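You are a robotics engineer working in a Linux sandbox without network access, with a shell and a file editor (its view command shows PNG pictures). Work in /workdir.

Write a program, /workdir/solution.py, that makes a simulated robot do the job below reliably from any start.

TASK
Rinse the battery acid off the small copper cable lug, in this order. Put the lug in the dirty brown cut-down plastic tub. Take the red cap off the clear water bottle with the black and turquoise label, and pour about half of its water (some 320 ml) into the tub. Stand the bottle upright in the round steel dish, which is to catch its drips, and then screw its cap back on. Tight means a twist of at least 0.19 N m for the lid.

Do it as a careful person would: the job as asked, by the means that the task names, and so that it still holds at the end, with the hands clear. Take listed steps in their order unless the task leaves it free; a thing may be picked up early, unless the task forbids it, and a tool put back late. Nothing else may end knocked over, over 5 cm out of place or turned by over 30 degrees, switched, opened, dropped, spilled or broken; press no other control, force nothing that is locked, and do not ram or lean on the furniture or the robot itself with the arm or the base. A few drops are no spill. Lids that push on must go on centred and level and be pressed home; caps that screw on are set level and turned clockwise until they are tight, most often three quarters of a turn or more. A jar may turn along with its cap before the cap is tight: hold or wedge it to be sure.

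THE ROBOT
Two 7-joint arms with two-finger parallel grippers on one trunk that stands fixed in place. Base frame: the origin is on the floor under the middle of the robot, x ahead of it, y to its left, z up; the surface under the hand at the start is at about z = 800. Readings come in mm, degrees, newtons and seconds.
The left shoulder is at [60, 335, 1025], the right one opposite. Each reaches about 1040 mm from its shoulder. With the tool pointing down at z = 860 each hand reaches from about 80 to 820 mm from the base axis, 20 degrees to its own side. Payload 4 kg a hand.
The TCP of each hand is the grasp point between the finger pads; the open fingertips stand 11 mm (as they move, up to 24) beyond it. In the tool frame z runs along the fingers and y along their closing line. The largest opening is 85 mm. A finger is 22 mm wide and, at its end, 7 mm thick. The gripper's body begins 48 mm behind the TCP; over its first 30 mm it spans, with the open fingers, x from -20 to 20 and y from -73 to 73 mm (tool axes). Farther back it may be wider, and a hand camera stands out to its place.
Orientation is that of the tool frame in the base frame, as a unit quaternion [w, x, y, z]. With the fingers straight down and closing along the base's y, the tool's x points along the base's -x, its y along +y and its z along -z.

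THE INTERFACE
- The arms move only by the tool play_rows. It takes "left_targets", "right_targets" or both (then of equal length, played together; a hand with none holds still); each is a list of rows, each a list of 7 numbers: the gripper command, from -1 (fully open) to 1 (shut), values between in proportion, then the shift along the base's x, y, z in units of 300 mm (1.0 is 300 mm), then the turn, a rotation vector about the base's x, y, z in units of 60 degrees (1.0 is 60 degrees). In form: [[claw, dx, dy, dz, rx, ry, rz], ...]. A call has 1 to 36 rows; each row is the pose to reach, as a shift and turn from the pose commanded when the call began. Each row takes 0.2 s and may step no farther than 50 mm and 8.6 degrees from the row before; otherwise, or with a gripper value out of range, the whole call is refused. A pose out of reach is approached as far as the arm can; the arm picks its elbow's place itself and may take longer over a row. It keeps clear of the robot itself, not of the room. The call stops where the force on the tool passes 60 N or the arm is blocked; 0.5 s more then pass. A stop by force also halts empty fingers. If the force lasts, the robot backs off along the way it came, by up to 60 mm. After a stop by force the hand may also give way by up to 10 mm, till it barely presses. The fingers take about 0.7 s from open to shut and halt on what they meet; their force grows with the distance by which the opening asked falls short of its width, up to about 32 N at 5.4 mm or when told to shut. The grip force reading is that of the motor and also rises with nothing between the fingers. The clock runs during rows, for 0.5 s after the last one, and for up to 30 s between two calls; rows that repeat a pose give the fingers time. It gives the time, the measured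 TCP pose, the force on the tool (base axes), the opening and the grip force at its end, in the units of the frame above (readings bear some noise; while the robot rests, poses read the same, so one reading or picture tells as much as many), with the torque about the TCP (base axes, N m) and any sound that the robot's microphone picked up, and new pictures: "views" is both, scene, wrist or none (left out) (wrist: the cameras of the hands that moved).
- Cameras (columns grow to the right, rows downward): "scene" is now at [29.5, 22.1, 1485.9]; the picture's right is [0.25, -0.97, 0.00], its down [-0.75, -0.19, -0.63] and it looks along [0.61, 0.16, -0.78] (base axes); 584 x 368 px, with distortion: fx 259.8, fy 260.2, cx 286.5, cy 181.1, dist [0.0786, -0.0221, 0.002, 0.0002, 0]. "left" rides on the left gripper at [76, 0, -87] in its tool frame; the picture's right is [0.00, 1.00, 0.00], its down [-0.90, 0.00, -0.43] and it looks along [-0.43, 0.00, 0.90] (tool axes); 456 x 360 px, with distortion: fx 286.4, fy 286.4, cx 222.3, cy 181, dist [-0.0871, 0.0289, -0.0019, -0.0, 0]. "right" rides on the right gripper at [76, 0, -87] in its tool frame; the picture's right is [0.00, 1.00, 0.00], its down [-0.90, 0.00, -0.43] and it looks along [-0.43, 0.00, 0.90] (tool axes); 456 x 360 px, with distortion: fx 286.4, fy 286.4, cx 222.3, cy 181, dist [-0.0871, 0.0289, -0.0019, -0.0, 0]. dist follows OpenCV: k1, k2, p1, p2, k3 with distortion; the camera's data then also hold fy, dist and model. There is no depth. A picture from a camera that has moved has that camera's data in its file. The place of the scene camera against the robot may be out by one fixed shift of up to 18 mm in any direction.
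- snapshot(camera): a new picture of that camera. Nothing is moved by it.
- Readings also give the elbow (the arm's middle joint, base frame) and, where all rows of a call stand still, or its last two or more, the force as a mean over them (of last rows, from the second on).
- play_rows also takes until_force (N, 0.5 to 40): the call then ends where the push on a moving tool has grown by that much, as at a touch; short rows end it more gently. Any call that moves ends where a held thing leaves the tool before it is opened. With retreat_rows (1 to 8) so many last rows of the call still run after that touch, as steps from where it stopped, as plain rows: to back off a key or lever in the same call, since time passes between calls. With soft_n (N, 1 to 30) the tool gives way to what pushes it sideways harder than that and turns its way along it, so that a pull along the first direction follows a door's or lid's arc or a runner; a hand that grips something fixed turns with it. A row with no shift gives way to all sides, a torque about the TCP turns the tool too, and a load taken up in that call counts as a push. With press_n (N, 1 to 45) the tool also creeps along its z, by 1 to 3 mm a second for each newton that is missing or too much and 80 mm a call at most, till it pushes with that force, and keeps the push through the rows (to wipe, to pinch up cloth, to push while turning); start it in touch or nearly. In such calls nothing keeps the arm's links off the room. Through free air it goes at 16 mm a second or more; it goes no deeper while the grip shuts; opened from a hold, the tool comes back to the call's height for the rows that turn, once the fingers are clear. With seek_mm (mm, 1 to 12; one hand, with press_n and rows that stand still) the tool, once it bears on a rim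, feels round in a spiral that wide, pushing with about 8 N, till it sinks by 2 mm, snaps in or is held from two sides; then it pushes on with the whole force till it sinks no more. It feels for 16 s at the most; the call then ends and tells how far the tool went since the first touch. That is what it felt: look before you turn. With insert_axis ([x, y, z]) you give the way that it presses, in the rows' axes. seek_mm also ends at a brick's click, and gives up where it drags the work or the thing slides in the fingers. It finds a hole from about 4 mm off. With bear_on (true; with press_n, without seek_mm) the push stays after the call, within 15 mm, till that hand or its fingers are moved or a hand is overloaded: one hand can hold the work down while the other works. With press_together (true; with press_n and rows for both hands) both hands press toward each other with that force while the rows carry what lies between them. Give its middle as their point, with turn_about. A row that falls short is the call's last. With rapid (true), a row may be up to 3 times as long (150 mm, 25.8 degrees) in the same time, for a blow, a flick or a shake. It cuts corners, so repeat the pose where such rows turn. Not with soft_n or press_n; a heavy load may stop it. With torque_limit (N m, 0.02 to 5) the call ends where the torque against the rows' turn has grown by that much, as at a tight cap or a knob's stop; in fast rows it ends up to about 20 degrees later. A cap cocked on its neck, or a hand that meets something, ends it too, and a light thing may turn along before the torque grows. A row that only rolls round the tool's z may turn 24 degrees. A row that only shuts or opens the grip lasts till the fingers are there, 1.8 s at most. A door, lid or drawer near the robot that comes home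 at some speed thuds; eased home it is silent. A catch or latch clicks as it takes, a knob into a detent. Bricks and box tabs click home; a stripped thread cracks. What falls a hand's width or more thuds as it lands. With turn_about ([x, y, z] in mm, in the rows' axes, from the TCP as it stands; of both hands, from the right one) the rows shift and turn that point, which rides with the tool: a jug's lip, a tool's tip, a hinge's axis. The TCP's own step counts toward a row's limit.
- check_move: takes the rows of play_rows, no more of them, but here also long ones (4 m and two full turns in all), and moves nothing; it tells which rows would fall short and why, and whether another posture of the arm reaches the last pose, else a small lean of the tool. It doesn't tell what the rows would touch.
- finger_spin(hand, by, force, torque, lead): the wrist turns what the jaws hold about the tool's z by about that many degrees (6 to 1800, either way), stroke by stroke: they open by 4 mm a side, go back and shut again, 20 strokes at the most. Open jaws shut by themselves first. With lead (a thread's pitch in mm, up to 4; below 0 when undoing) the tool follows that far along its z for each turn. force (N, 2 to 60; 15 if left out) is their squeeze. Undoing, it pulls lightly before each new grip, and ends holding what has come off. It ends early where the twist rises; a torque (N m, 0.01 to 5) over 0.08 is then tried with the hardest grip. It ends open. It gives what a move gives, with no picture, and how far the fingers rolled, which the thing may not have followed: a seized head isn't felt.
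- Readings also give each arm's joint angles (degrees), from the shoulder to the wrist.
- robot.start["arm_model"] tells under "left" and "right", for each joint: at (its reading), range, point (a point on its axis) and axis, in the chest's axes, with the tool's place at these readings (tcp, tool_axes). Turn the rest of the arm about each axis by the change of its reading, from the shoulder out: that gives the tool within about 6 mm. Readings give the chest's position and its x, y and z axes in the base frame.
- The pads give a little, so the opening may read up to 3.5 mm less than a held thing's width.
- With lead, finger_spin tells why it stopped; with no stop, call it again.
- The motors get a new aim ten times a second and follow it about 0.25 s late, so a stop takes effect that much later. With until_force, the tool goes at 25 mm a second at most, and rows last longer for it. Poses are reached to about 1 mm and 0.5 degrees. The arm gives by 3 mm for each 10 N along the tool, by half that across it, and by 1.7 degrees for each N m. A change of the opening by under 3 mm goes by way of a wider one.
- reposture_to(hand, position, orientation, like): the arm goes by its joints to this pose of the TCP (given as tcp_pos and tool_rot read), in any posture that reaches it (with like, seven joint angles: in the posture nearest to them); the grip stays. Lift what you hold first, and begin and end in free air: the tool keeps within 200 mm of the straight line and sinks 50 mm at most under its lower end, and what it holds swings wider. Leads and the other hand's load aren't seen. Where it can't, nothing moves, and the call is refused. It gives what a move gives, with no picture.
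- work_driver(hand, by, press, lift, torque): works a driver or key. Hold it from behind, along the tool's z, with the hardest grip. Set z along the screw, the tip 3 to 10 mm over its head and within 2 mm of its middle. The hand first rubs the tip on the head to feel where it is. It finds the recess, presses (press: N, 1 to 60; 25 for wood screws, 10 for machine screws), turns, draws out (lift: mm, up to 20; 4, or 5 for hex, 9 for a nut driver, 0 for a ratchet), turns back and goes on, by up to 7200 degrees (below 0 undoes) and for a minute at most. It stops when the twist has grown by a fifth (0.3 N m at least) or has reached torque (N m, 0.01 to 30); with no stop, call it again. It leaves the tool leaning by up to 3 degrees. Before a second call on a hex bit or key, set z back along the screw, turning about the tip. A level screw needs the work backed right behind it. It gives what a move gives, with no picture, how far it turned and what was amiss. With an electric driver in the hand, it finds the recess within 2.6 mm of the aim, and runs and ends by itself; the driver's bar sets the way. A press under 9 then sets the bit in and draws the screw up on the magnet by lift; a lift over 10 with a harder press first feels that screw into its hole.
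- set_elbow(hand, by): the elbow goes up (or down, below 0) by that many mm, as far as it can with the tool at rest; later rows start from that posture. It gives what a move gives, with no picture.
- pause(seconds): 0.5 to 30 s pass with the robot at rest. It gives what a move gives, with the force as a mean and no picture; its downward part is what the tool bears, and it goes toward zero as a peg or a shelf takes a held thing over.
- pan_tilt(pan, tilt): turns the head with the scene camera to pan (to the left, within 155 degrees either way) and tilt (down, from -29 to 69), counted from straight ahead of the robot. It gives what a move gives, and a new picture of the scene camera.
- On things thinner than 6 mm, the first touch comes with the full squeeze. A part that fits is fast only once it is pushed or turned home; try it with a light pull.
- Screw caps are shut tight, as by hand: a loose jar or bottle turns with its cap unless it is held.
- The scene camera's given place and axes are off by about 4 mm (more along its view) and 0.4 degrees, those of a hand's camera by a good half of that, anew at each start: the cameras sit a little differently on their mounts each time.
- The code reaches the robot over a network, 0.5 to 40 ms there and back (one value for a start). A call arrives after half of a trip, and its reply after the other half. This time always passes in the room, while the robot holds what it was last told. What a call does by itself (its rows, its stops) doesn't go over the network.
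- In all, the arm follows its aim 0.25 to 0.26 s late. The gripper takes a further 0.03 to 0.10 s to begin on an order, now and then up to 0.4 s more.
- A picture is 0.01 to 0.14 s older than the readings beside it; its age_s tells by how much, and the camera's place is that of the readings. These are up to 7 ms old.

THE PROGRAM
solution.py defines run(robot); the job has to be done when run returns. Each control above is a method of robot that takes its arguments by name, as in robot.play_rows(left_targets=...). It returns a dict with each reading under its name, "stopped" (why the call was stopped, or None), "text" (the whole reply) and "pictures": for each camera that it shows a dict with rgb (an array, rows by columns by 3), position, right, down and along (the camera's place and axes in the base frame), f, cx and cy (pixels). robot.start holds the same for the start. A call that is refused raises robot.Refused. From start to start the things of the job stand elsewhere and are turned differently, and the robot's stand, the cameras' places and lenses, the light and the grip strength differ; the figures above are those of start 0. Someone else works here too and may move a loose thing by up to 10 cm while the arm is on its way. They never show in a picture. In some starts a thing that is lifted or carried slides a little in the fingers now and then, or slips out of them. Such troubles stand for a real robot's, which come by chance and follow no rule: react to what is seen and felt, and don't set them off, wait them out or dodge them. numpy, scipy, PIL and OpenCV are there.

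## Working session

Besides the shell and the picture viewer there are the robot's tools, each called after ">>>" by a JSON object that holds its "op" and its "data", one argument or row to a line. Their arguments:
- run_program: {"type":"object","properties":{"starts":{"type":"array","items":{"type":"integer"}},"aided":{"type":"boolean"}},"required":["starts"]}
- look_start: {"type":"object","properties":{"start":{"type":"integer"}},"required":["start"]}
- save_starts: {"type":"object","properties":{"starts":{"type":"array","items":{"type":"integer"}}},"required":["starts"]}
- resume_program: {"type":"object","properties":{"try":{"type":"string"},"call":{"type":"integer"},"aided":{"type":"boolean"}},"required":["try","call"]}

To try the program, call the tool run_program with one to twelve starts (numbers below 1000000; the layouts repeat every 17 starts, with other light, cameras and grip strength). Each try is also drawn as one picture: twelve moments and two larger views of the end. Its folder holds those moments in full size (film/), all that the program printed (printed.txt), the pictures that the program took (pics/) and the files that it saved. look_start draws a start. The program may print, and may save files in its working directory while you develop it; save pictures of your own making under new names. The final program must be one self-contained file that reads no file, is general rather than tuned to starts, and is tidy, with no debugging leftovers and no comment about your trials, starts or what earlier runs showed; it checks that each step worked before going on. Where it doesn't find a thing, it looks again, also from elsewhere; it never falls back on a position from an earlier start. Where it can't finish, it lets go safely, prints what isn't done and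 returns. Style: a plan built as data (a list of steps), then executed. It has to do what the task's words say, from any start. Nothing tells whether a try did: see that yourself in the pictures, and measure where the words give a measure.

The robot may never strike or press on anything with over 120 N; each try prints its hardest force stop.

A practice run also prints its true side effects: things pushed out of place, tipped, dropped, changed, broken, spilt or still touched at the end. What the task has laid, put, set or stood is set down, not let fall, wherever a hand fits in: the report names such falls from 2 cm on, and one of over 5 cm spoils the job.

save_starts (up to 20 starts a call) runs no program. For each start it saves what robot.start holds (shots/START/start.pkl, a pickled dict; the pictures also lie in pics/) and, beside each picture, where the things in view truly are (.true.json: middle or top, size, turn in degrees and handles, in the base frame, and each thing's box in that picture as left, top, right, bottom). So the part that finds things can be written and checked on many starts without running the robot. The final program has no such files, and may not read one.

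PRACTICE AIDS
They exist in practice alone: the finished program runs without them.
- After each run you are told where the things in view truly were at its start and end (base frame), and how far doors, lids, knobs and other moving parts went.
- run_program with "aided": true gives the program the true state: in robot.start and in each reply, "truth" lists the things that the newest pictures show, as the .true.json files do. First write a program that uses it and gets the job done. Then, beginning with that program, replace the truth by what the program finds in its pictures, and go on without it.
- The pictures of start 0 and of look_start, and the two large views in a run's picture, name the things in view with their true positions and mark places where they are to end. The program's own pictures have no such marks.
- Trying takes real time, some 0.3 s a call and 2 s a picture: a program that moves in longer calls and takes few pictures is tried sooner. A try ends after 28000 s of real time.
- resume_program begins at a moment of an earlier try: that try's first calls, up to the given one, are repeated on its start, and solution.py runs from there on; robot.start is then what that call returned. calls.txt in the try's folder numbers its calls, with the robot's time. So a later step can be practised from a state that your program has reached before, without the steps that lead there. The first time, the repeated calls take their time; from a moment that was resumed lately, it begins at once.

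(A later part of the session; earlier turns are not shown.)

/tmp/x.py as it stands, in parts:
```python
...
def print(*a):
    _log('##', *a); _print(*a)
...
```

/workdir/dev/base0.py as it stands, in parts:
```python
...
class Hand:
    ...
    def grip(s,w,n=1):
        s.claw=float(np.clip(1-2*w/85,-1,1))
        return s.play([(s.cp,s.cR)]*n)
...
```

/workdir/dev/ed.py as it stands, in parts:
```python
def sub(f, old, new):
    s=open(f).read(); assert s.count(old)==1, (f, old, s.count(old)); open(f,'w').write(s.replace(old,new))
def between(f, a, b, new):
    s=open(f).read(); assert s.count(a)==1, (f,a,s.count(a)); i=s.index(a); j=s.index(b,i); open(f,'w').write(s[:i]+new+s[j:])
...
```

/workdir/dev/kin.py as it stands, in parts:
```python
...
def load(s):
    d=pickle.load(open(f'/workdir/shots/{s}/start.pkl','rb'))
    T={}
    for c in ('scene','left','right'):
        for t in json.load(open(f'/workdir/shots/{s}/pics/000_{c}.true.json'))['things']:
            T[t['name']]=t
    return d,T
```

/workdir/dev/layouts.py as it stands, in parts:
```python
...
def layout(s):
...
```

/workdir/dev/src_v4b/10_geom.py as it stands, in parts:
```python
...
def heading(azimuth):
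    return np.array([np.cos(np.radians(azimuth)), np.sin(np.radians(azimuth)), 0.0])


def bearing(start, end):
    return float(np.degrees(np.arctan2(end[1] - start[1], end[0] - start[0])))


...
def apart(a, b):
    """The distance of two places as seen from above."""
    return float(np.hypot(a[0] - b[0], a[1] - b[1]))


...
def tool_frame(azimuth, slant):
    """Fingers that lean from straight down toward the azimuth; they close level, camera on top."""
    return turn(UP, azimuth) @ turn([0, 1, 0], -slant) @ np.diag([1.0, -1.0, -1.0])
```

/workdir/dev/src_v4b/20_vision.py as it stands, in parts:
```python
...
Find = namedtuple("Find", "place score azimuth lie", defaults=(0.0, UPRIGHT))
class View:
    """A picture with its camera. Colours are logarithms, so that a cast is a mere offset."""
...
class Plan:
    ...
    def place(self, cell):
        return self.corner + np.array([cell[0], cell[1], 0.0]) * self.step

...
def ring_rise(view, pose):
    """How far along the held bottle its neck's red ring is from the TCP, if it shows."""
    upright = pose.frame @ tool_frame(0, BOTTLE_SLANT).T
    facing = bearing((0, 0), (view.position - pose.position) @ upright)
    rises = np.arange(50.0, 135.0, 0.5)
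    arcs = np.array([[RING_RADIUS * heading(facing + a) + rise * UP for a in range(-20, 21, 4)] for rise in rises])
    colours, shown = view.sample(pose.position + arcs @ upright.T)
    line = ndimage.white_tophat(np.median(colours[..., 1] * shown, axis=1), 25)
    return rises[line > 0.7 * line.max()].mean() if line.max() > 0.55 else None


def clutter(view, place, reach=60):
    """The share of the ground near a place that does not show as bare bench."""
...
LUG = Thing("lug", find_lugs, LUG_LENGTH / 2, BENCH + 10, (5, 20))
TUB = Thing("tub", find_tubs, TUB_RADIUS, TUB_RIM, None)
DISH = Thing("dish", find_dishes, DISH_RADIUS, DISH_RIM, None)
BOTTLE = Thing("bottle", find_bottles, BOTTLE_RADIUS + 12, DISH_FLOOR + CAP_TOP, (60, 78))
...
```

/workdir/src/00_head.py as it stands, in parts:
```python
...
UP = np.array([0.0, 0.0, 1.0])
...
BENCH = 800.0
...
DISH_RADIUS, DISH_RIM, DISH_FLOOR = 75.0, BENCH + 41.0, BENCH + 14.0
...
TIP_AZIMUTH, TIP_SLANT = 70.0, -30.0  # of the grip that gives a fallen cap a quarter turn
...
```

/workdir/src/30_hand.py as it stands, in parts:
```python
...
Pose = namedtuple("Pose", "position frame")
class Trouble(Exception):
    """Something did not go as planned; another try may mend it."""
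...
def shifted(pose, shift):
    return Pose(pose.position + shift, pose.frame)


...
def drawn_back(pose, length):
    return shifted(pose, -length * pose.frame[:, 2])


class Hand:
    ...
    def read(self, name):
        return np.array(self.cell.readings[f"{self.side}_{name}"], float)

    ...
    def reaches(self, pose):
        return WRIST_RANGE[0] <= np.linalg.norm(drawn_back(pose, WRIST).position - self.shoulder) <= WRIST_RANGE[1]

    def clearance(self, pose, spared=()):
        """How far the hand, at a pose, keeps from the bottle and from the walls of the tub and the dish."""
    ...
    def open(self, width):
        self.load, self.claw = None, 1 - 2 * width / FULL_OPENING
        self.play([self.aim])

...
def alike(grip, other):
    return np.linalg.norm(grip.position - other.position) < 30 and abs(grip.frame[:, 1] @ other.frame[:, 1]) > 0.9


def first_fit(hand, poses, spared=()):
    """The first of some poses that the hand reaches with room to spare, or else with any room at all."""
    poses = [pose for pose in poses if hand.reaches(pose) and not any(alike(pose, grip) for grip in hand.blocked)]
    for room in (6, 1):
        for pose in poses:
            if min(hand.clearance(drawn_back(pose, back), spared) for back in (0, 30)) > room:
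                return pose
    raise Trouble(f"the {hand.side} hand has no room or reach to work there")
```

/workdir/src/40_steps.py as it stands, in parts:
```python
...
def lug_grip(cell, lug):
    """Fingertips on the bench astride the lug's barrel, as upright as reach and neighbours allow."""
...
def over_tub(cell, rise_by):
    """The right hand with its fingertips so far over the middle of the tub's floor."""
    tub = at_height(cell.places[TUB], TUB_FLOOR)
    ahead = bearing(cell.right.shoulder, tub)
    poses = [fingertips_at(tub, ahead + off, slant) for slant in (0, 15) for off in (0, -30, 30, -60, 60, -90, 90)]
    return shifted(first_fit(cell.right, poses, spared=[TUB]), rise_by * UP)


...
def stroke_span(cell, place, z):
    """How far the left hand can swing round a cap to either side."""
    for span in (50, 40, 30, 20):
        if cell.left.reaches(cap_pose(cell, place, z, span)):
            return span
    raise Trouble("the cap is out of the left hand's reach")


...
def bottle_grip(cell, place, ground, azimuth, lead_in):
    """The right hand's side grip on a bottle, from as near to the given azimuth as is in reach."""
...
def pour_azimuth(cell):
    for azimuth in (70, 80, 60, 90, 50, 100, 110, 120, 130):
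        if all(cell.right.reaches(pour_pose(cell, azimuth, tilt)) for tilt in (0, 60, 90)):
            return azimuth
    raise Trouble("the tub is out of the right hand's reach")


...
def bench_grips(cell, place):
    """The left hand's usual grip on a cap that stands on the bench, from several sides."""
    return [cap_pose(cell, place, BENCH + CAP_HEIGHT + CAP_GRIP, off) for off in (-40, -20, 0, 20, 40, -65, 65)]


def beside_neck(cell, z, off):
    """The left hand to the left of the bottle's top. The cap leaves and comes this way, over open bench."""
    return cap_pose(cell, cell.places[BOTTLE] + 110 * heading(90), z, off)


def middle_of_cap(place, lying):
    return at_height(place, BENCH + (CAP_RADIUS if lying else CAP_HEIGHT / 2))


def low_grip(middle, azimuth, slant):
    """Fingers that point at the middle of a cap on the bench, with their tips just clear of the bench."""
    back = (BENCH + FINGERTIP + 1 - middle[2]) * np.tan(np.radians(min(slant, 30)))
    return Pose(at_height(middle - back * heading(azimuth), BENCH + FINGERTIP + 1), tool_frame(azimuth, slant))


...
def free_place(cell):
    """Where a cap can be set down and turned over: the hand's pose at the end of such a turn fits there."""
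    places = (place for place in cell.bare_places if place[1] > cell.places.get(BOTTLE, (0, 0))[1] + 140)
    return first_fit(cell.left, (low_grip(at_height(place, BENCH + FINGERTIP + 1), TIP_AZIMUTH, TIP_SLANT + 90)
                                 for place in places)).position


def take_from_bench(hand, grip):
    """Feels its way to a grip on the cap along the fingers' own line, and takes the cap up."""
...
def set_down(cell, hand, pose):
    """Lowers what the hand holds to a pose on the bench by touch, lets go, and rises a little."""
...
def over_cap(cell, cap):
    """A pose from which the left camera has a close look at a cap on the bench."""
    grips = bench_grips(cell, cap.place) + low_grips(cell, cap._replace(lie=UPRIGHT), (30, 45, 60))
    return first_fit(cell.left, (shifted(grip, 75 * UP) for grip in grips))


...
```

```bash
cd /workdir && sed -n 331,640p src/40_steps.py; cat src/50_plan.py
```

```text
            break
        step = float(np.clip(missing / 70, 0.3, 1.5))
        tilt_through(cell, azimuth, cell.tilt, cell.tilt + step, 0.7)
        cell.tilt += step
    tilt_through(cell, azimuth, cell.tilt, 60, 3)


def pour(cell):
    left, right = cell.left, cell.right
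    if cell.full_weight is None:
        cell.full_weight = right.weigh(5)
    carry_bottle(cell, pour_pose(cell, pour_azimuth(cell), 0))
    watch(cell, cell.places[TUB])
    if not rim_is_at(left, TUB, cell.places[TUB], 6):
        locate(cell, left, TUB, aside=ASIDE)
        carry_bottle(cell, pour_pose(cell, pour_azimuth(cell), 0))
    azimuth = pour_azimuth(cell)
    try:
        right.move(pour_pose(cell, azimuth, 60), 0.6)
        gauge_slide(cell, left)
        if cell.slide > MOST_SLIDE:
            raise Trouble("the bottle has slid in the fingers")
        right.move(pour_pose(cell, azimuth, 60), 0.4)
        if not rim_is_at(left, TUB, cell.places[TUB], 10):
            raise Trouble("the tub is not where it was")
        dose(cell, azimuth)
    finally:
        right.move(pour_pose(cell, azimuth, 0), 0.6)


def enough_is_poured(cell):
    poured = cell.full_weight - cell.right.weigh(5)
    print(f"About {poured:.0f} ml are in the tub.")
    return poured > DOSE - DOSE_MARGIN


# ------------------------------------------------------------------------------------ the dish

def stand_bottle_in_dish(cell):
    left, right = cell.left, cell.right
    dish = locate(cell, left, DISH, aside=ASIDE).place
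    if not cap_was_set_aside(cell) and find_loose_caps(left.look(), around(dish, 55)):
        stand_cap_upright(cell)
        raise Trouble("the fallen cap lay in the dish")
    grip = bottle_grip(cell, dish, DISH_FLOOR, bearing(right.shoulder, dish) + 20, lead_in=115)
    try:
        for approach in (carry_bottle, lower_bottle):
            approach(cell, grip)
            if not rim_is_at(left, DISH, dish, 10):
                raise Trouble("the dish is not where it was")
    except Trouble:
        if bottle_is_in_the_air(cell):
            carry_bottle(cell, drawn_back(grip, 150))
        raise
    release_bottle(cell, grip)


def bottle_is_in_dish(cell):
    return rim_is_at(cell.left, DISH, cell.places[BOTTLE], 20)


# ------------------------------------------------------------------------ the cap on the bench

def bench_grips(cell, place):
    """The left hand's usual grip on a cap that stands on the bench, from several sides."""
    return [cap_pose(cell, place, BENCH + CAP_HEIGHT + CAP_GRIP, off) for off in (-40, -20, 0, 20, 40, -65, 65)]


def beside_neck(cell, z, off):
    """The left hand to the left of the bottle's top. The cap leaves and comes this way, over open bench."""
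    return cap_pose(cell, cell.places[BOTTLE] + 110 * heading(90), z, off)


def middle_of_cap(place, lying):
    return at_height(place, BENCH + (CAP_RADIUS if lying else CAP_HEIGHT / 2))


def low_grip(middle, azimuth, slant):
    """Fingers that point at the middle of a cap on the bench, with their tips just clear of the bench."""
    back = (BENCH + FINGERTIP + 1 - middle[2]) * np.tan(np.radians(min(slant, 30)))
    return Pose(at_height(middle - back * heading(azimuth), BENCH + FINGERTIP + 1), tool_frame(azimuth, slant))


def low_grips(cell, cap, slants):
    """Grips on a cap from all sides; a lying one is taken across its axis, or else by its faces."""
    ahead, lying = bearing(cell.left.shoulder, cap.place), cap.lie == ON_ITS_SIDE
    offs = sorted(range(-140, 141, 20), key=abs)
    if lying:
        along, across = askew(ahead, cap.azimuth), askew(ahead, cap.azimuth + 90)
        offs = [off - flip * np.sign(off) + skew for skew in (0, 20, -20) for off in (along, across) for flip in (0, 180)]
    return [low_grip(middle_of_cap(cap.place, lying), ahead + off, slant)
            for off in offs if abs(off) <= 140 for slant in slants]


def free_place(cell):
    """Where a cap can be set down and turned over: the hand's pose at the end of such a turn fits there."""
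    places = (place for place in cell.bare_places if place[1] > cell.places.get(BOTTLE, (0, 0))[1] + 140)
    return first_fit(cell.left, (low_grip(at_height(place, BENCH + FINGERTIP + 1), TIP_AZIMUTH, TIP_SLANT + 90)
                                 for place in places)).position


def take_from_bench(hand, grip):
    """Feels its way to a grip on the cap along the fingers' own line, and takes the cap up."""
    hover = drawn_back(grip, 60)
    travel(hand, shifted(hover, 20 * UP))
    hand.move(hover, 0.5)
    if not hand.feel(drawn_back(grip, 28), 3):
        hand.trim(hand.aim, 0.5)
        hand.feel(grip, 3)
    try:
        if np.linalg.norm(hand.pose.position - grip.position) > 12:
            hand.blocked.append(grip)
            raise Trouble("something is in the way on the bench")
        hand.grasp(CAP)
    finally:
        hand.move(shifted(drawn_back(grip, 35), 10 * UP), 0.4)
        rise(hand, grip.position[2] + 75)


def set_down(cell, hand, pose):
    """Lowers what the hand holds to a pose on the bench by touch, lets go, and rises a little."""
    travel(hand, shifted(pose, 45 * UP))
    hand.move(shifted(pose, 22 * UP), 0.5)
    hand.feel(shifted(pose, -6 * UP), 3)
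    if hand.pose.position[2] > pose.position[2] + 19:
        hand.move(shifted(pose, 60 * UP), 0.5)
        raise Trouble("something is in the way on the bench")
    cell.places[hand.load] = pose.position
    hand.open(CAP_GAPE)
    hand.move(shifted(pose, 64 * UP), 0.6)


def set_cap_aside(cell):
    hand = cell.left
    if cap_is_held(cell):
        if apart(hand.aim.position, cell.places[BOTTLE]) < 60:
            hand.move(beside_neck(cell, hand.aim.position[2], 0))
        set_down(cell, hand, first_fit(hand, bench_grips(cell, free_place(cell))))


def left_hand_is_empty(cell):
    return cell.left.load is None


def cap_was_set_aside(cell):
    cap = None if cap_is_held(cell) else cell.places.get(CAP)
    return cap is not None and any(apart(cap, place) < 40 for place in cell.bare_places)


def over_cap(cell, cap):
    """A pose from which the left camera has a close look at a cap on the bench."""
    grips = bench_grips(cell, cap.place) + low_grips(cell, cap._replace(lie=UPRIGHT), (30, 45, 60))
    return first_fit(cell.left, (shifted(grip, 75 * UP) for grip in grips))


def cap_stands_ready(cell):
    if not cap_was_set_aside(cell):
        return False
    hand, place = cell.left, cell.places[CAP]
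    hand.open(CAP_GAPE)
    travel(hand, over_cap(cell, Find(place, 0)))
    cap = spot(cell, hand, CAP, place, 40)
    return cap is not None and cap.lie == UPRIGHT


def shift_cap(cell, cap, place):
    """Brings the cap to a place, or gives it a quarter turn if it lies there already."""
    hand, lying = cell.left, cap.lie == ON_ITS_SIDE
    middle, off = middle_of_cap(cap.place, lying), askew(TIP_AZIMUTH, cap.azimuth) * lying
    tipping = apart(cap.place, place) < 40 and abs(off) < 20
    grip = first_fit(hand, [low_grip(middle, TIP_AZIMUTH + off, TIP_SLANT)] if tipping
                     else low_grips(cell, cap, (0, 15, 30, 45, -15, 60)))
    take_from_bench(hand, grip)
    frame = tool_frame(TIP_AZIMUTH, np.degrees(np.arcsin(grip.frame[2, 0])) + 90 * tipping)
    reach = frame @ grip.frame.T @ (middle - grip.position)
    set_down(cell, hand, Pose(middle_of_cap(place, lying != tipping) - reach, frame))


def stand_cap_upright(cell):
    """With the right arm out of the way, brings a stray cap to a free place and turns it till it is upright."""
    hand = cell.left
    set_cap_aside(cell)
    put_bottle_back(cell)
    withdraw_right(cell, y=-490.0)
    for _ in range(8):
        rise(hand)
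        hand.open(CAP_GAPE - 5)
        cap = close_in(cell, hand, CAP, locate(cell, hand, CAP), lambda cap: over_cap(cell, cap))
        place = free_place(cell)
        if cap.lie == UPRIGHT and apart(cap.place, place) < 40:
            return
        shift_cap(cell, cap, place)
    raise Trouble("the cap does not come to stand upright")


def pick_up_cap(cell):
    if not cap_stands_ready(cell):
        raise Trouble("the cap is not where it was")
    take_from_bench(cell.left, first_fit(cell.left, bench_grips(cell, cell.places[CAP])))


def cap_is_held(cell):
    return cell.left.load is CAP


# ---------------------------------------------------------------------------- closing the bottle

def set_cap_on_neck(cell):
    hand, seated = cell.left, cell.ground + CAP_TOP + THREAD_RISE + CAP_GRIP
    off = -stroke_span(cell, cell.places[BOTTLE], seated + 32)
    over = cap_pose(cell, cell.places[BOTTLE], seated + 32, off)
    travel(hand, beside_neck(cell, seated + 32, off))
    hand.move(shifted(over, -38 * heading(bearing(hand.shoulder, over.position) + off)))
    view, tcp = hand.look(), hand.pose.position
    necks = find_necks(view, around(over.position, 15), cell.ground)
    caps = find_cap_tops(view, around(tcp, 15), tcp[2] - CAP_GRIP)
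    if necks and caps:
        cell.places[BOTTLE] = necks[0].place
        hand.trim(Pose(at_height(necks[0].place + tcp - caps[0].place, seated + 26), over.frame), 0.5)
        hand.feel(raised(hand.aim, seated - 8))
        if hand.pose.position[2] > seated + 6:
            hand.play([hand.aim] * 3, press_n=6, seek_mm=6, insert_axis=[0, 0, -1])
    if hand.pose.position[2] > seated + 6:
        hand.move(raised(hand.aim, seated + 40), 0.5)
        set_cap_aside(cell)
        raise Trouble("the cap does not go over the neck")
    hand.open(CAP_GAPE)
    cell.capped = True


def cap_sits_on_neck(cell):
    if not cell.capped:
        return False
    view, area, top = cell.left.look(), around(cell.places[BOTTLE], 6), cell.ground + CAP_TOP + THREAD_RISE
    for cap in find_cap_tops(view, area, top)[:1]:
        cell.places[BOTTLE] = cap.place
    cell.capped = bool(find_caps(view, widened(area, 3), top))
    return cell.capped


def screw_cap_tight(cell):
    hand, place, z = cell.left, cell.places[BOTTLE], cell.ground + CAP_TOP + THREAD_RISE + CAP_GRIP
    span, snug = stroke_span(cell, place, z), False
    while not snug and cell.turned < 720:
        hand.open(CAP_GAPE)
        hand.trim(cap_pose(cell, place, z - min(THREAD_LEAD * cell.turned, THREAD_RISE), span))
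        hand.grasp(CAP)
        start = hand.aim
        end = cap_pose(cell, place, z - min(THREAD_LEAD * (cell.turned + 2 * span), THREAD_RISE), -span)
        snug = hand.play(hand.path(end, 4, 6), torque_limit=0.25)
        cell.turned -= turn_between(start.frame, hand.pose.frame)[2]
    if not snug or cell.turned < 150:
        unscrew_cap(cell)
        set_cap_aside(cell)
        raise Trouble("the cap did not take the thread")
    for _ in range(12):
        if hand.read("wrist_torque")[2] > TIGHT:
            break
        hand.move(Pose(hand.aim.position, turn(UP, -1.5) @ hand.aim.frame))


def cap_is_tight(cell):
    twist = cell.left.read("wrist_torque")[2]
    print(f"The cap took {cell.turned:.0f} degrees and a twist of {twist:.2f} N m.")
    return twist > 0.25


def clear_hands(cell):
    cell.left.open(CAP_GAPE + 10)
    rise(cell.left)
    withdraw_right(cell)
    cell.left.move(lookout(cell.left, cell.places[BOTTLE], 0))


def all_is_in_place(cell):
    view = cell.left.look()
    caps = find_cap_tops(view, around(cell.places[BOTTLE], 15), DISH_FLOOR + CAP_TOP)
    return bool(caps and find_dishes(view, around(caps[0].place, 30)))


# ---------------------------------------------------------------------------------- letting go

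def free_left_hand(cell):
    if not cell.capped:
        set_cap_aside(cell)
    cell.left.open(CAP_GAPE + 10)
    rise(cell.left, LOOKOUT["left"])
    cell.left.move(rest_pose(cell.left))


def free_right_hand(cell):
    hand = cell.right
    if hand.load is LUG:
        set_down(cell, hand, lug_grip(cell, Find(cell.places[LUG], 0)))
    put_bottle_back(cell)
    if hand.posture == "from the side":
        withdraw_right(cell)
    rise(hand)


# ------------------------------------------------------------------------------------ the plan

# Before each try at a step, those of its `needs` whose checks do not hold are carried out.
Step = namedtuple("Step", "goal act check tries needs", defaults=((),))

HOLD = Step("take hold of the bottle", hold_bottle, bottle_is_held, 4)
LIFT = Step("lift the bottle", lift_bottle, bottle_hangs_well, 6, [HOLD])
READY_CAP = Step("stand the cap upright at a free place", stand_cap_upright, cap_stands_ready, 4)
FETCH_CAP = Step("pick up the cap", pick_up_cap, cap_is_held, 4, [READY_CAP, HOLD])
SET_CAP = Step("set the cap on the neck", set_cap_on_neck, cap_sits_on_neck, 4, [FETCH_CAP])

PLAN = [
    Step("find the lug, the tub, the bottle and the dish", survey, all_are_found, 2),
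    Step("put the lug in the tub", put_lug_in_tub, lug_is_in_tub, 6),
    HOLD,
    Step("take the cap off", unscrew_cap, cap_is_off, 3, [HOLD]),
    Step("set the cap down", set_cap_aside, left_hand_is_empty, 3),
    LIFT,
    Step("pour half of the water into the tub", pour, enough_is_poured, 5, [LIFT]),
    Step("stand the bottle in the dish", stand_bottle_in_dish, bottle_is_in_dish, 5, [LIFT]),
    HOLD,
    SET_CAP,
    Step("screw the cap tight", screw_cap_tight, cap_is_tight, 3, [SET_CAP]),
    Step("take the hands away", clear_hands, all_is_in_place, 2),
]


def carry_out(cell, step):
    for _ in range(step.tries):
        try:
            if not all(need.check(cell) or carry_out(cell, need) for need in step.needs):
                return False
            step.act(cell)
            if step.check(cell):
                return True
            print(f"Tried to {step.goal}, but the check failed.")
        except Trouble as trouble:
            print(f"Tried to {step.goal}, but {trouble}.")
    return False


def let_go(cell):
    """Sets down what the hands hold and takes them away, as far as that can be done safely."""
    for free_hand in (free_left_hand, free_right_hand):
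        try:
            free_hand(cell)
        except Trouble as trouble:
            print(f"Tried to let go, but {trouble}.")


def run(robot):
    cell = Cell(robot)
    for done, step in enumerate(PLAN):
        if not carry_out(cell, step):
            let_go(cell)
            print("Not done: " + "; ".join(step.goal for step in PLAN[done:]) + ".")
            return
    print("The job is done.")
```

```bash
cd /workdir && ls runs | tail -12 && cat dev/show.sh dev/brief.py dev/shim* mk.sh dev/ed.py
```

```text
019_start16
019_start3
019_start4
019_start9
020_start10
020_start14
020_start16
020_start2
020_start29
020_start30
020_start4
020_start7
#!/bin/bash
# show.sh RUN from-pattern to-pattern [keep-names]
sed -E 's/ T\[[^]]*\]//; s/np.float64//g; s/ e\[[^]]*\]//; s/ q\[[^]]*\]//; s/; the commanded pose.*//; s/ +/ /g' /workdir/runs/$1/log.txt | awk -v a="$2" -v b="$3" '$0~a{p=1} p&&$0~b{exit} p' | python3 -c "
import sys,re
keep='${4:-bottle}'.split(',')
for l in sys.stdin:
    if ' snap ' in l: l=' '.join(l.split()[:4])+' '+'; '.join(m for m in re.findall(r'\w+ \[[^]]*\] y\S+ t\w+',l) if m.split()[0] in keep)
    print(l.rstrip()[:190])"
"""brief.py RUNPREFIX: one block per run: messages, jumps of things, cap tilt, slide."""
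import sys,re,glob,numpy as np
for d in sorted(glob.glob(f'/workdir/runs/{sys.argv[1]}*'),key=lambda d:int(d.split('start')[1])):
    last={};ev=[];tilt=0;slide=0;step=''
    for l in open(d+'/log.txt'):
        if l.startswith('====='): step=l[6:].strip()[:18]
        if l.startswith('##') and not re.search('job is done',l): ev.append(l[3:].strip().replace('About ','').replace(' are in the tub.','').replace('The cap took ','').replace(' degrees and a twist of','°'))
        if l.startswith(('Traceback','REFUSED')): ev.append(l.strip())
        m=re.search(r'gauge \w+ ([-\d.]+) true ([-\d.]+)',l)
        if m: slide=max(slide,float(m[2]))
        if ' snap ' in l:
            t=float(l.split()[0])
            for n,p,tl in re.findall(r'(\w+) \[([^]]*)\] y\S+ t(\w+)',l):
                p=np.array(p.split(),float)
                if n=='lid' and tl!='None': tilt=max(tilt,int(tl))
                if n in last and n in('tub','dish','lug','bottle') and p[2]<(930 if n=='bottle' else 845 if n!='lug' else 807) and last[n][2]<(930 if n=='bottle' else 845) and np.hypot(*(p-last[n])[:2])>5: ev.append(f'<{t:.0f}s {step}: {n} {last[n][:2].astype(int)}->{p[:2].astype(int)}>')
                last[n]=p
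    print(d.split('/')[-1],f'captilt {tilt} slide {slide}:',' | '.join(ev))


# ---- DEV SHIM (never part of the final program)
import pickle as _pk, time as _tm, traceback as _tb
np.set_printoptions(precision=1, suppress=True, linewidth=200)
_S = dict(n=0, truth={}, log=open('log.txt', 'w'), step='')
_NAMES = {'cable lug': 'lug', 'cut-down tub': 'tub', 'deionised water bottle': 'bottle', 'lid': 'lid', 'steel parts dish': 'dish', 'dish': 'dishtop'}
_print = print
def _log(*a):
    _print(*a, file=_S['log']); _S['log'].flush()
def print(*a):
    _log('##', *a); _print(*a)
def _truth(reply):
    fresh = {}
    for th in reply.get('truth') or []:
        if th['name'] in _NAMES:
            fresh[_NAMES[th['name']]] = {k: v for k, v in th.items() if k not in ('name', 'size', 'box')}
    _S['truth'].update(fresh)
    return fresh
_call = Cell.call
def _logged(self, control, **k):
    try:
        r = _call(self, control, **k)
    except Trouble as e:
        _log('REFUSED', e); raise
    fresh = _truth(r)
    side = k.get('hand') or k.get('camera') or ('left' if 'left_targets' in k else 'right')
    extra = {a: b for a, b in k.items() if not a.endswith('targets') and a not in ('position', 'orientation', 'like', 'hand', 'camera')}
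    rows = k.get(side + '_targets')
    R = self.readings
    if control in ('snapshot', 'pan_tilt'):
        cam = k.get('camera', 'scene')
        _pk.dump(dict(pic=r['pictures'][cam], truth=fresh, step=_S['step'], shift=getattr(self, cam).camera_shift.copy() if cam != 'scene' else None, state={a: b for a, b in R.items() if a not in ('pictures', 'truth', 'arm_model')}), open(f"snap_{_S['n']:03d}_{cam}_{_S['step']}.pkl", 'wb'))
        _log(f"{R['clock']:6.1f} snap {_S['n']} {cam}", '; '.join(f"{n} {np.array(t.get('centre', t.get('top')))} y{t.get('yaw')} t{t.get('tilt')}" for n, t in fresh.items() if n != 'dishtop'))
        _S['n'] += 1
    else:
        g = lambda n: np.array(R[f'{side}_{n}'])
        _log(f"{R['clock']:6.1f} {control[:6]} {side[0]} {len(rows) if rows else ''} {extra or ''} p{g('tcp_pos')} w{g('opening')}/{g('grasp_force'):.0f} e{g('elbow').round().astype(int)} F{g('contact_force')} T{np.round(g('wrist_torque'), 2).tolist()} q{g('joint angles').round().astype(int)}")
    for l in r.get('text', '').split('\n'):
        if l and not l.startswith(('left', 'right', 'clock', 'chest', 'head', 'taken')): _log('      >', l[:260])
    return r
Cell.call = _logged
_spot = spot
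def spot(cell, hand, thing, guess, reach, finder=None):
    f = _spot(cell, hand, thing, guess, reach, finder)
    t = _S['truth'].get({'cap': 'lid'}.get(thing.name, thing.name))
    _log('      spot', thing.name, f and (f.place, round(float(f.score), 2), round(f.azimuth), f.lie), 'ERR', f and t and f.place[:2] - t['centre'][:2], 'shift', hand.camera_shift)
    return f
_gauge = gauge_slide
def gauge_slide(cell, hand):
    _gauge(cell, hand); t = _S['truth'].get('bottle'); r = cell.right.pose
    true = t and 16 - (tool_frame(0, 72) @ r.frame.T @ (np.array(t['centre']) - r.position))[2]
    _log('      gauge', hand.side, round(cell.slide, 1), 'true', true and round(true, 1))
_carry = carry_out
def carry_out(cell, step):
    _S['step'] = step.act.__name__[:10]; _log('=====', step.goal)
    ok = _carry(cell, step)
    _log(f"[{cell.readings['clock']:.0f}s/{_tm.time() - _S['t0']:.0f}] {step.act.__name__} {ok}")
    return ok
_run = run
def run(robot):
    _S['t0'] = _tm.time(); _log(_truth(robot.start))
    try:
        _run(robot)
    except Exception:
        _log(_tb.format_exc()); raise
#!/bin/bash
# ./mk.sh dev  -> solution.py with the logging shim;  ./mk.sh -> clean solution.py
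cd /workdir; cat src/*.py > solution.py; [ "$1" = dev ] && cat dev/shim.py >> solution.py; [ -n "$2" ] && cat $2 >> solution.py
python3 -m py_compile solution.py && python3 -c "
import importlib.util,os,tempfile; os.chdir(tempfile.mkdtemp()); s=importlib.util.spec_from_file_location('s','/workdir/solution.py'); m=importlib.util.module_from_spec(s); s.loader.exec_module(m); print('ok')"; rm -rf __pycache__
def sub(f, old, new):
    s=open(f).read(); assert s.count(old)==1, (f, old, s.count(old)); open(f,'w').write(s.replace(old,new))
def between(f, a, b, new):
    s=open(f).read(); assert s.count(a)==1, (f,a,s.count(a)); i=s.index(a); j=s.index(b,i); open(f,'w').write(s[:i]+new+s[j:])
H,V,A,S,P,D=('src/00_head.py','src/20_vision.py','src/30_hand.py','src/40_steps.py','src/50_plan.py','dev/shim.py')
```

```bash
cd /workdir && ls runs/020_start2 | head -30; cat runs/020_start2/printed.txt | tail -30; grep -n "" runs/020_start2/log.txt | wc -l
```

```text
calls.txt
film
film.png
log.txt
pics
printed.txt
snap_000_left_survey.pkl
snap_001_right_put_lug_in.pkl
snap_002_right_put_lug_in.pkl
snap_003_right_put_lug_in.pkl
snap_004_right_put_lug_in.pkl
snap_005_right_put_lug_in.pkl
snap_006_right_put_lug_in.pkl
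snap_007_left_hold_bottl.pkl
snap_008_left_hold_bottl.pkl
snap_009_left_hold_bottl.pkl
snap_010_left_hold_bottl.pkl
snap_011_left_hold_bottl.pkl
snap_012_left_hold_bottl.pkl
snap_013_left_hold_bottl.pkl
snap_014_left_hold_bottl.pkl
snap_015_right_lift_bottl.pkl
snap_016_right_pour.pkl
snap_017_right_pour.pkl
snap_018_left_pour.pkl
snap_019_left_pour.pkl
snap_020_right_pour.pkl
snap_021_left_pour.pkl
snap_022_left_pour.pkl
snap_023_left_hold_bottl.pkl
Tried to pour half of the water into the tub, but the bottle slipped out of the fingers.
Tried to take hold of the bottle, but the bottle is nowhere to be seen.
Tried to take hold of the bottle, but the bottle is nowhere to be seen.
Tried to take hold of the bottle, but the bottle is nowhere to be seen.
Tried to take hold of the bottle, but the bottle is nowhere to be seen.
Not done: pour half of the water into the tub; stand the bottle in the dish; take hold of the bottle; set the cap on the neck; screw the cap tight; take the hands away.
333
```

```bash
cd /workdir && dev/show.sh 020_start2 "== lift" "== take hold" bottle,tub | head -60
```

```text
===== lift the bottle
 132.2 play_r l 7 p[ 478.9 521.5 1100.6] w50.2/0 F[-0.6 -0.7 0. ]
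 135.7 play_r l 15 p[ 456.1 114.7 1231.5] w50.2/0 F[ 0.4 -0.1 0.5]
 137.8 play_r r 5 p[471.2 171.2 931.1] w70.6/28 F[-0.5 0.1 -7.2]
 140.7 play_r r 9 p[ 470.1 171.3 1028.6] w70.0/19 F[ 0. 0.8 -6.5]
140.7 snap 15 right tub [428. -43. 837.] y106.0 t0; bottle [471. 173. 978.] y-112.0 t1
 gauge right 0.0 true 66.6
[141s/140] lift_bottle True
===== pour half of the water into the tub
140.7 snap 16 right tub [428. -43. 837.] y106.0 t0; bottle [471. 173. 978.] y-112.0 t1
 gauge right 0.0 true 66.6
 146.3 pause r {'seconds': 5} p[ 470.2 171.3 1028.5] w70.0/19 F[ 0.8 0.1 -7. ]
 150.5 play_r r 18 p[ 300.8 -91.9 1027.3] w70.0/20 F[ 0.8 0. -6.7]
150.5 snap 17 right tub [433. -56. 837.] y114.0 t0; bottle [301. -90. 976.] y-82.0 t1
 gauge right 0.0 true 67.3
150.5 snap 18 left tub [433. -56. 837.] y114.0 t0; bottle [300. -90. 976.] y-82.0 t1
150.5 snap 19 left tub [433. -56. 837.] y114.0 t0; bottle [300. -89. 976.] y-82.0 t1
 spot tub (array([433.5, -53.8, 872. ]), 1.31, 0, 'upright') ERR [0.5 2.2] shift [0.6 0.6 0.3]
 151.7 play_r r 2 p[ 303.4 -101.1 1027.9] w70.0/20 F[-0.9 -0.6 -7.1]
151.7 snap 20 right tub [433. -56. 837.] y114.0 t0; bottle [303. -99. 977.] y-82.0 t1
 gauge right 0.0 true 66.9
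 156.2 play_r r 19 p[ 306. -100.2 934.9] w70.0/20 F[ 0.2 -0.5 -6.3]
156.2 snap 21 left tub [433. -56. 837.] y114.0 t0; bottle [ 264. -113. 909.] y-77.0 t60
 gauge left 0.0 true 66.9
156.2 snap 22 left tub [433. -56. 837.] y114.0 t0; bottle [ 264. -113. 909.] y-77.0 t60
 158.7 play_r r 9 p[ 295.4 -104.5 909.8] w70.7/20 F[-0.1 -1.2 -7.1]
 161.7 play_r r 12 p[ 293.4 -104.2 914.1] w70.7/20 F[-0.5 -0.3 -6. ]
 164.2 pause r {'seconds': 2} p[ 293.4 -104. 914.6] w70.7/20 F[-0.5 0.2 -6.1]
 165.4 play_r r 3 p[ 293.2 -104.4 917.4] w70.1/20 F[ 0.1 -0.2 -4.5]
 167.9 pause r {'seconds': 2} p[ 293.3 -104.4 917.8] w70.3/19 F[-0.6 0.1 -4. ]
 168.9 play_r r 2 p[ 294.1 -104.1 920. ] w70.3/20 F[ 0.7 -0.3 -4.1]
 171.4 pause r {'seconds': 2} p[ 294.2 -104. 920.1] w69.9/19 F[ 0.1 -0.4 -4.3]
 172.2 play_r r 1 p[ 294. -104.1 921.3] w69.9/19 F[ 0.4 -0.3 -4.6]
 174.7 pause r {'seconds': 2} p[ 294. -104.1 921.3] w69.9/20 F[-0.9 0.2 -3.8]
 177.2 play_r r 10 p[ 305.7 -100.5 934.2] w69.9/20 F[ 0.2 0.1 -3.2]
 179.7 play_r r 19 p[ 305.7 -101.7 971.9] w63.9/0 F[ 0.2 0. -0.3]
 > heard: thud
 > stopped in row 10 (right hand): the held thing left the tool
## Tried to pour half of the water into the tub, but the bottle slipped out of the fingers.
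===== lift the bottle
```

```bash
cd /workdir && mkdir -p dev/src_v5 && cp src/* dev/src_v5/ && python3 - <<'EOF'
exec(open('dev/ed.py').read())
sub(V,"rises = np.arange(50.0, 135.0, 0.5)","rises = np.arange(15.0, 135.0, 0.5)")
between(A,"def first_fit(hand","    raise Trouble(f\"the {hand.side} hand has no room",'''def fits(hand, pose, room, spared=()):
    if not hand.reaches(pose) or any(alike(pose, grip) for grip in hand.blocked):
        return False
    return min(hand.clearance(drawn_back(pose, back), spared) for back in (0, 30)) > room


def first_fit(hand, poses, spared=()):
    """The first of some poses that the hand reaches with room to spare, or else with any room at all."""
    for room in (6, 1):
        for pose in poses:
            if fits(hand, pose, room, spared):
                return pose
''')
between(S,"def free_place(cell)","def take_from_bench",'''def free_place(cell):
    """Where to set the cap down: left of the bottle, and best where the hand also has room to turn it over."""
    places = [place for place in cell.bare_places if place[1] > cell.places.get(BOTTLE, (0, 0))[1] + 140]
    return max(places or cell.bare_places,
               key=lambda place: fits(cell.left, low_grip(middle_of_cap(place, True), TIP_AZIMUTH, TIP_SLANT + 90), 6))


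''')
sub(S,"first_fit(cell.left, (shifted(grip, 75 * UP) for grip in grips))","first_fit(cell.left, [shifted(grip, 75 * UP) for grip in grips])")
sub(S,'''    take_from_bench(hand, grip)
    frame = tool_frame(TIP_AZIMUTH, np.degrees(np.arcsin(grip.frame[2, 0])) + 90 * tipping)
    reach = frame @ grip.frame.T @ (middle - grip.position)
    set_down(cell, hand, Pose(middle_of_cap(place, lying != tipping) - reach, frame))
''','''    frame = tool_frame(TIP_AZIMUTH, np.degrees(np.arcsin(grip.frame[2, 0])) + 90 * tipping)
    reach = frame @ grip.frame.T @ (middle - grip.position)
    goal = first_fit(hand, [Pose(middle_of_cap(place, lying != tipping) - reach, frame)])
    take_from_bench(hand, grip)
    set_down(cell, hand, goal)
''')
EOF
grep -n "first_fit(" src/*.py; cat dev/layouts.py | head -30; cat dev/feas.py | head -60
```

```text
src/30_hand.py:291:def first_fit(hand, poses, spared=()):
src/40_steps.py:41:    return first_fit(hand, [fingertips_at(barrel, azimuth + more, slant)
src/40_steps.py:63:    return shifted(first_fit(cell.right, poses, spared=[TUB]), rise_by * UP)
src/40_steps.py:468:        set_down(cell, hand, first_fit(hand, bench_grips(cell, free_place(cell))))
src/40_steps.py:483:    return first_fit(cell.left, [shifted(grip, 75 * UP) for grip in grips])
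src/40_steps.py:501:    grip = first_fit(hand, [low_grip(middle, TIP_AZIMUTH + off, TIP_SLANT)] if tipping
src/40_steps.py:505:    goal = first_fit(hand, [Pose(middle_of_cap(place, lying != tipping) - reach, frame)])
src/40_steps.py:530:    take_from_bench(cell.left, first_fit(cell.left, bench_grips(cell, cell.places[CAP])))
import sys,glob,json,pickle; sys.path.insert(0,'/workdir/dev')
for f in sorted(glob.glob('/workdir/src/*.py')): exec(open(f).read())
np.set_printoptions(precision=0,suppress=True,linewidth=200)
class R: start=pickle.load(open('/workdir/shots/0/start.pkl','rb'))
def layout(s):
    T={}
    for f in glob.glob(f'/workdir/shots/{s}/pics/*.true.json'):
        j=json.load(open(f)); j=j if isinstance(j,list) else j.get('things',j)
        for t in j: T[t['name']]=np.array(t.get('centre',t.get('top')),float)
    c=Cell(R); c.places={LUG:T['cable lug'].copy(),TUB:T['cut-down tub'].copy(),BOTTLE:T['lid'].copy(),DISH:T.get('dish',T.get('steel parts dish')).copy()}
    c.bare_places=[np.array([x,y,BENCH]) for y in range(400,641,40) for x in (510,480,540)]
    return c
# offline reach / clearance check over all layouts with jitter
import sys,glob,json; sys.path.insert(0,'/workdir/dev')
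for f in sorted(glob.glob('/workdir/src/*.py')): exec(open(f).read())
import pickle
class R: start=pickle.load(open('/workdir/shots/0/start.pkl','rb'))
rng=np.random.default_rng(0); from collections import Counter; bad=Counter(); n=0
for s in range(17):
    T={}
    for f in glob.glob(f'/workdir/shots/{s}/pics/*.true.json'):
        j=json.load(open(f)); j=j if isinstance(j,list) else j.get('things',j)
        for t in j: T[t['name']]=np.array(t.get('centre',t.get('top')),float)
    for k in range(int(sys.argv[1]) if len(sys.argv)>1 else 1):
        c=Cell(R); c.places={LUG:T['cable lug'].copy(),TUB:T['cut-down tub'].copy(),BOTTLE:T['lid'].copy(),DISH:T.get('dish',T.get('steel parts dish')).copy()}
        moved=None
        if k:
            moved=[LUG,TUB,BOTTLE,DISH][k%4]; c.places[moved]+=heading(rng.uniform(0,360))*rng.uniform(40,100); p=c.places[moved]
            if p[0]<340+moved.radius*0.5 or any(apart(p,q)<moved.radius+o.radius+5 for o,q in c.places.items() if o is not moved) or (moved is not DISH and p[0]>640): continue
        n+=1
        c.bare_places=[np.array([x,y,BENCH]) for y in range(400,641,40) for x in (510,480,540)]
        def t(name,f):
            try: return f()
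            except Trouble as e: bad[name]+=1; print(s,moved and moved.name,name,e,{a.name:b[:2].round().tolist() for a,b in c.places.items()}) if bad[name]<3 else 0
        for az in (0,45,90,135): t('lug',lambda:lug_grip(c,Find(c.places[LUG],1,az)))
        t('tub',lambda:over_tub(c,0)); b=c.places[BOTTLE]
        t('span',lambda:(stroke_span(c,b,1050),stroke_span(c,b,1110))); t('grip',lambda:bottle_grip(c,b,BENCH,70,170)); t('pour',lambda:pour_azimuth(c))
        p=t('aside',lambda:first_fit(c,c.left,[g for pl in free_places(c) for g in bench_grips(c,pl)[:5]]))
        d=c.places[DISH]; t('dish',lambda:bottle_grip(c,d,DISH_FLOOR,bearing(c.right.shoulder,d)+20,115)); c.places[BOTTLE]=d
        t('span2',lambda:stroke_span(c,d,1068)); t('regrip',lambda:bottle_grip(c,d,DISH_FLOOR,70,170))
        if p: t('pick',lambda:first_fit(c,c.left,bench_grips(c,p.position)))
        q=t('tip',lambda:first_fit(c,c.left,[Pose(at_height(pl,824),tool_frame(70,60)) for pl in free_places(c)]))
        if q: t('tip2',lambda:first_fit(c,c.left,[slanted_grip(q.position,11,70,-30)]))
        if not k: print(s,p.position[:2],round(bearing((0,0),p.frame[:,2])),q.position[:2],end='; ')
print(n,bad)
```

```bash
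cd /workdir && cat > dev/feas.py <<'EOF'
# offline reach / clearance check over all layouts with jitter
import sys; exec(open('/workdir/dev/layouts.py').read())
rng=np.random.default_rng(0); from collections import Counter; bad=Counter(); n=0
for s in range(17):
    for k in range(int(sys.argv[1]) if len(sys.argv)>1 else 1):
        c=layout(s); moved=None
        c.bare_places=[np.array([x,y,BENCH]) for y in range(400,721,40) for x in (510,480,540)]
        if k:
            moved=[LUG,TUB,BOTTLE,DISH][k%4]; c.places[moved]+=heading(rng.uniform(0,360))*rng.uniform(40,100); p=c.places[moved]
            if p[0]<340+moved.radius*0.5 or any(apart(p,q)<moved.radius+o.radius+5 for o,q in c.places.items() if o is not moved) or (moved is not DISH and p[0]>640): continue
        n+=1
        def t(name,f):
            try: return f()
            except Trouble as e: bad[name]+=1; print('\n  BAD',s,moved and moved.name,name,e,{a.name:b[:2].round().tolist() for a,b in c.places.items()}) if bad[name]<3 else 0
        c.readings['right_opening']=32; c.readings['left_opening']=34
        for az in (0,45,90,135): t('lug',lambda:lug_grip(c,Find(c.places[LUG],1,az)))
        c.readings['right_opening']=10
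        t('tub',lambda:over_tub(c,0)); b=c.places[BOTTLE]
        t('span',lambda:(stroke_span(c,b,1050),stroke_span(c,b,1110))); t('grip',lambda:bottle_grip(c,b,BENCH,70,170)); t('pour',lambda:pour_azimuth(c))
        pl=free_place(c); p=t('aside',lambda:first_fit(c.left,bench_grips(c,pl)))
        if not c.left.reaches(beside_neck(c,1095,0)): bad['beside']+=1
        d=c.places[DISH]; t('dish',lambda:bottle_grip(c,d,DISH_FLOOR,bearing(c.right.shoulder,d)+20,115)); c.places[BOTTLE]=d
        sp=t('span2',lambda:stroke_span(c,d,1100)); t('regrip',lambda:bottle_grip(c,d,DISH_FLOOR,70,170))
        if sp and not c.left.reaches(beside_neck(c,1100,-sp)): bad['beside2']+=1
        c.readings['left_opening']=50
        if p: t('pick',lambda:first_fit(c.left,bench_grips(c,p.position))); t('over',lambda:over_cap(c,Find(p.position,0)))
        q=free_place(c); t('tip',lambda:first_fit(c.left,[low_grip(middle_of_cap(q,True),70,60)])); t('tip2',lambda:first_fit(c.left,[low_grip(middle_of_cap(q,True),70,-30)]))
        if not k: print(s,pl[:2],p and round(bearing((0,0),p.frame[:,2])),q[:2],end='; ')
print(n,bad)
EOF
time python3 dev/feas.py 21
```

```text
0 [510. 520.] -18 [510. 400.]; 1 [510. 400.] -32 [510. 400.]; 
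  BAD 1 lug lug the right hand has no room or reach to work there {'lug': [499.0, -376.0], 'tub': [494.0, -293.0], 'bottle': [354.0, 43.0], 'dish': [628.0, 137.0]}
2 [480. 520.] -16 [510. 400.]; 
  BAD 2 dish span2 the cap is out of the left hand's reach {'lug': [407.0, -317.0], 'tub': [427.0, -41.0], 'bottle': [803.0, 156.0], 'dish': [803.0, 156.0]}
3 [480. 480.] -21 [510. 400.]; 4 [480. 520.] -16 [510. 400.]; 
  BAD 4 dish span2 the cap is out of the left hand's reach {'lug': [430.0, -231.0], 'tub': [485.0, 76.0], 'bottle': [775.0, 35.0], 'dish': [775.0, 35.0]}
5 [510. 680.] -3 [510. 400.]; 6 [510. 520.] -18 [510. 400.]; 7 [510. 560.] -13 [510. 400.]; 8 [480. 480.] -21 [510. 400.]; 
  BAD 8 lug lug the right hand has no room or reach to work there {'lug': [506.0, -284.0], 'tub': [484.0, -203.0], 'bottle': [478.0, 137.0], 'dish': [645.0, 92.0]}
9 [510. 400.] -32 [510. 400.]; 10 [540. 600.] -11 [510. 400.]; 11 [510. 560.] -13 [510. 400.]; 12 [480. 480.] -21 [510. 440.]; 13 [480. 680.] -1 [510. 400.]; 14 [540. 720.] -1 [510. 400.]; 15 [540. 600.] -11 [510. 400.]; 16 [480. 560.] -12 [510. 400.]; 325 Counter({'lug': 4, 'span2': 3})
real	0m6.724s
user	0m6.735s
sys	0m0.096s
```

```bash
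cd /workdir && cat dev/tv.py | head -30; python3 - <<'EOF'
import glob,pickle
for f in sorted(glob.glob('/workdir/src/*.py')): exec(open(f).read())
np.set_printoptions(precision=2,suppress=True,linewidth=200)
for f in sorted(glob.glob('/workdir/runs/0[12][0789]_*/snap_000_left_survey.pkl')):
    d=pickle.load(open(f,'rb')); v=View(d['pic'])
    c=np.array([[clutter(v,np.array([x,y,BENCH])) for y in range(400,721,40)] for x in (510,480,540)])
    print(f.split('/')[3], c.min(0), (c<0.1).sum())
EOF
```

```text
import sys,glob; sys.path.insert(0,'/workdir/dev')
from kin import load
import pickle, time
for f in sorted(glob.glob('/workdir/src/[012]*.py')): exec(open(f).read())
np.set_printoptions(precision=2,suppress=True,linewidth=200)
def truth(T):
    o={k:np.array(T[n]['centre'],float) for k,n in (('lug','cable lug'),('tub','cut-down tub'),('cap','lid')) if n in T}
    o['dish']=np.array(T['dish']['top'] if 'dish' in T else T['steel parts dish']['centre'],float) if ('dish' in T or 'steel parts dish' in T) else None
    return o
017_start10 [0. 0. 0. 0. 0. 0. 0. 0. 0.] 27
017_start17 [0. 0. 0. 0. 0. 0. 0. 0. 0.] 26
017_start18 [0. 0. 0. 0. 0. 0. 0. 0. 0.] 27
017_start2 [0. 0. 0. 0. 0. 0. 0. 0. 0.] 27
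017_start20 [0. 0. 0. 0. 0. 0. 0. 0. 0.] 27
017_start21 [0. 0. 0. 0. 0. 0. 0. 0. 0.] 27
017_start6 [0. 0. 0. 0. 0. 0. 0. 0. 0.] 26
017_start7 [0.04 0.   0.   0.   0.   0.   0.   0.   0.  ] 24
018_start19 [0. 0. 0. 0. 0. 0. 0. 0. 0.] 27
018_start22 [0. 0. 0. 0. 0. 0. 0. 0. 0.] 27
018_start23 [0. 0. 0. 0. 0. 0. 0. 0. 0.] 26
018_start24 [0.11 0.   0.   0.   0.   0.   0.   0.   0.  ] 22
018_start25 [0. 0. 0. 0. 0. 0. 0. 0. 0.] 27
018_start26 [0. 0. 0. 0. 0. 0. 0. 0. 0.] 27
018_start27 [0.   0.   0.   0.   0.   0.   0.   0.   0.01] 27
018_start28 [0.   0.   0.   0.   0.   0.   0.   0.02 0.03] 27
018_start30 [0.04 0.   0.   0.   0.   0.   0.   0.   0.  ] 27
018_start31 [0. 0. 0. 0. 0. 0. 0. 0. 0.] 27
018_start32 [0. 0. 0. 0. 0. 0. 0. 0. 0.] 27
019_start0 [0. 0. 0. 0. 0. 0. 0. 0. 0.] 26
019_start1 [0. 0. 0. 0. 0. 0. 0. 0. 0.] 27
019_start11 [0. 0. 0. 0. 0. 0. 0. 0. 0.] 27
019_start13 [0.03 0.   0.   0.   0.   0.   0.   0.   0.  ] 27
019_start14 [0. 0. 0. 0. 0. 0. 0. 0. 0.] 27
019_start15 [0. 0. 0. 0. 0. 0. 0. 0. 0.] 27
019_start16 [0.05 0.04 0.   0.   0.   0.   0.   0.   0.  ] 24
019_start3 [0. 0. 0. 0. 0. 0. 0. 0. 0.] 27
019_start4 [0. 0. 0. 0. 0. 0. 0. 0. 0.] 27
020_start10 [0. 0. 0. 0. 0. 0. 0. 0. 0.] 27
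020_start14 [0. 0. 0. 0. 0. 0. 0. 0. 0.] 27
020_start16 [0.05 0.05 0.   0.   0.   0.   0.   0.   0.  ] 24
020_start2 [0. 0. 0. 0. 0. 0. 0. 0. 0.] 27
020_start30 [0.04 0.   0.   0.   0.   0.   0.   0.   0.  ] 27
020_start4 [0. 0. 0. 0. 0. 0. 0. 0. 0.] 27
020_start7 [0.04 0.   0.   0.   0.   0.   0.   0.   0.  ] 24
```

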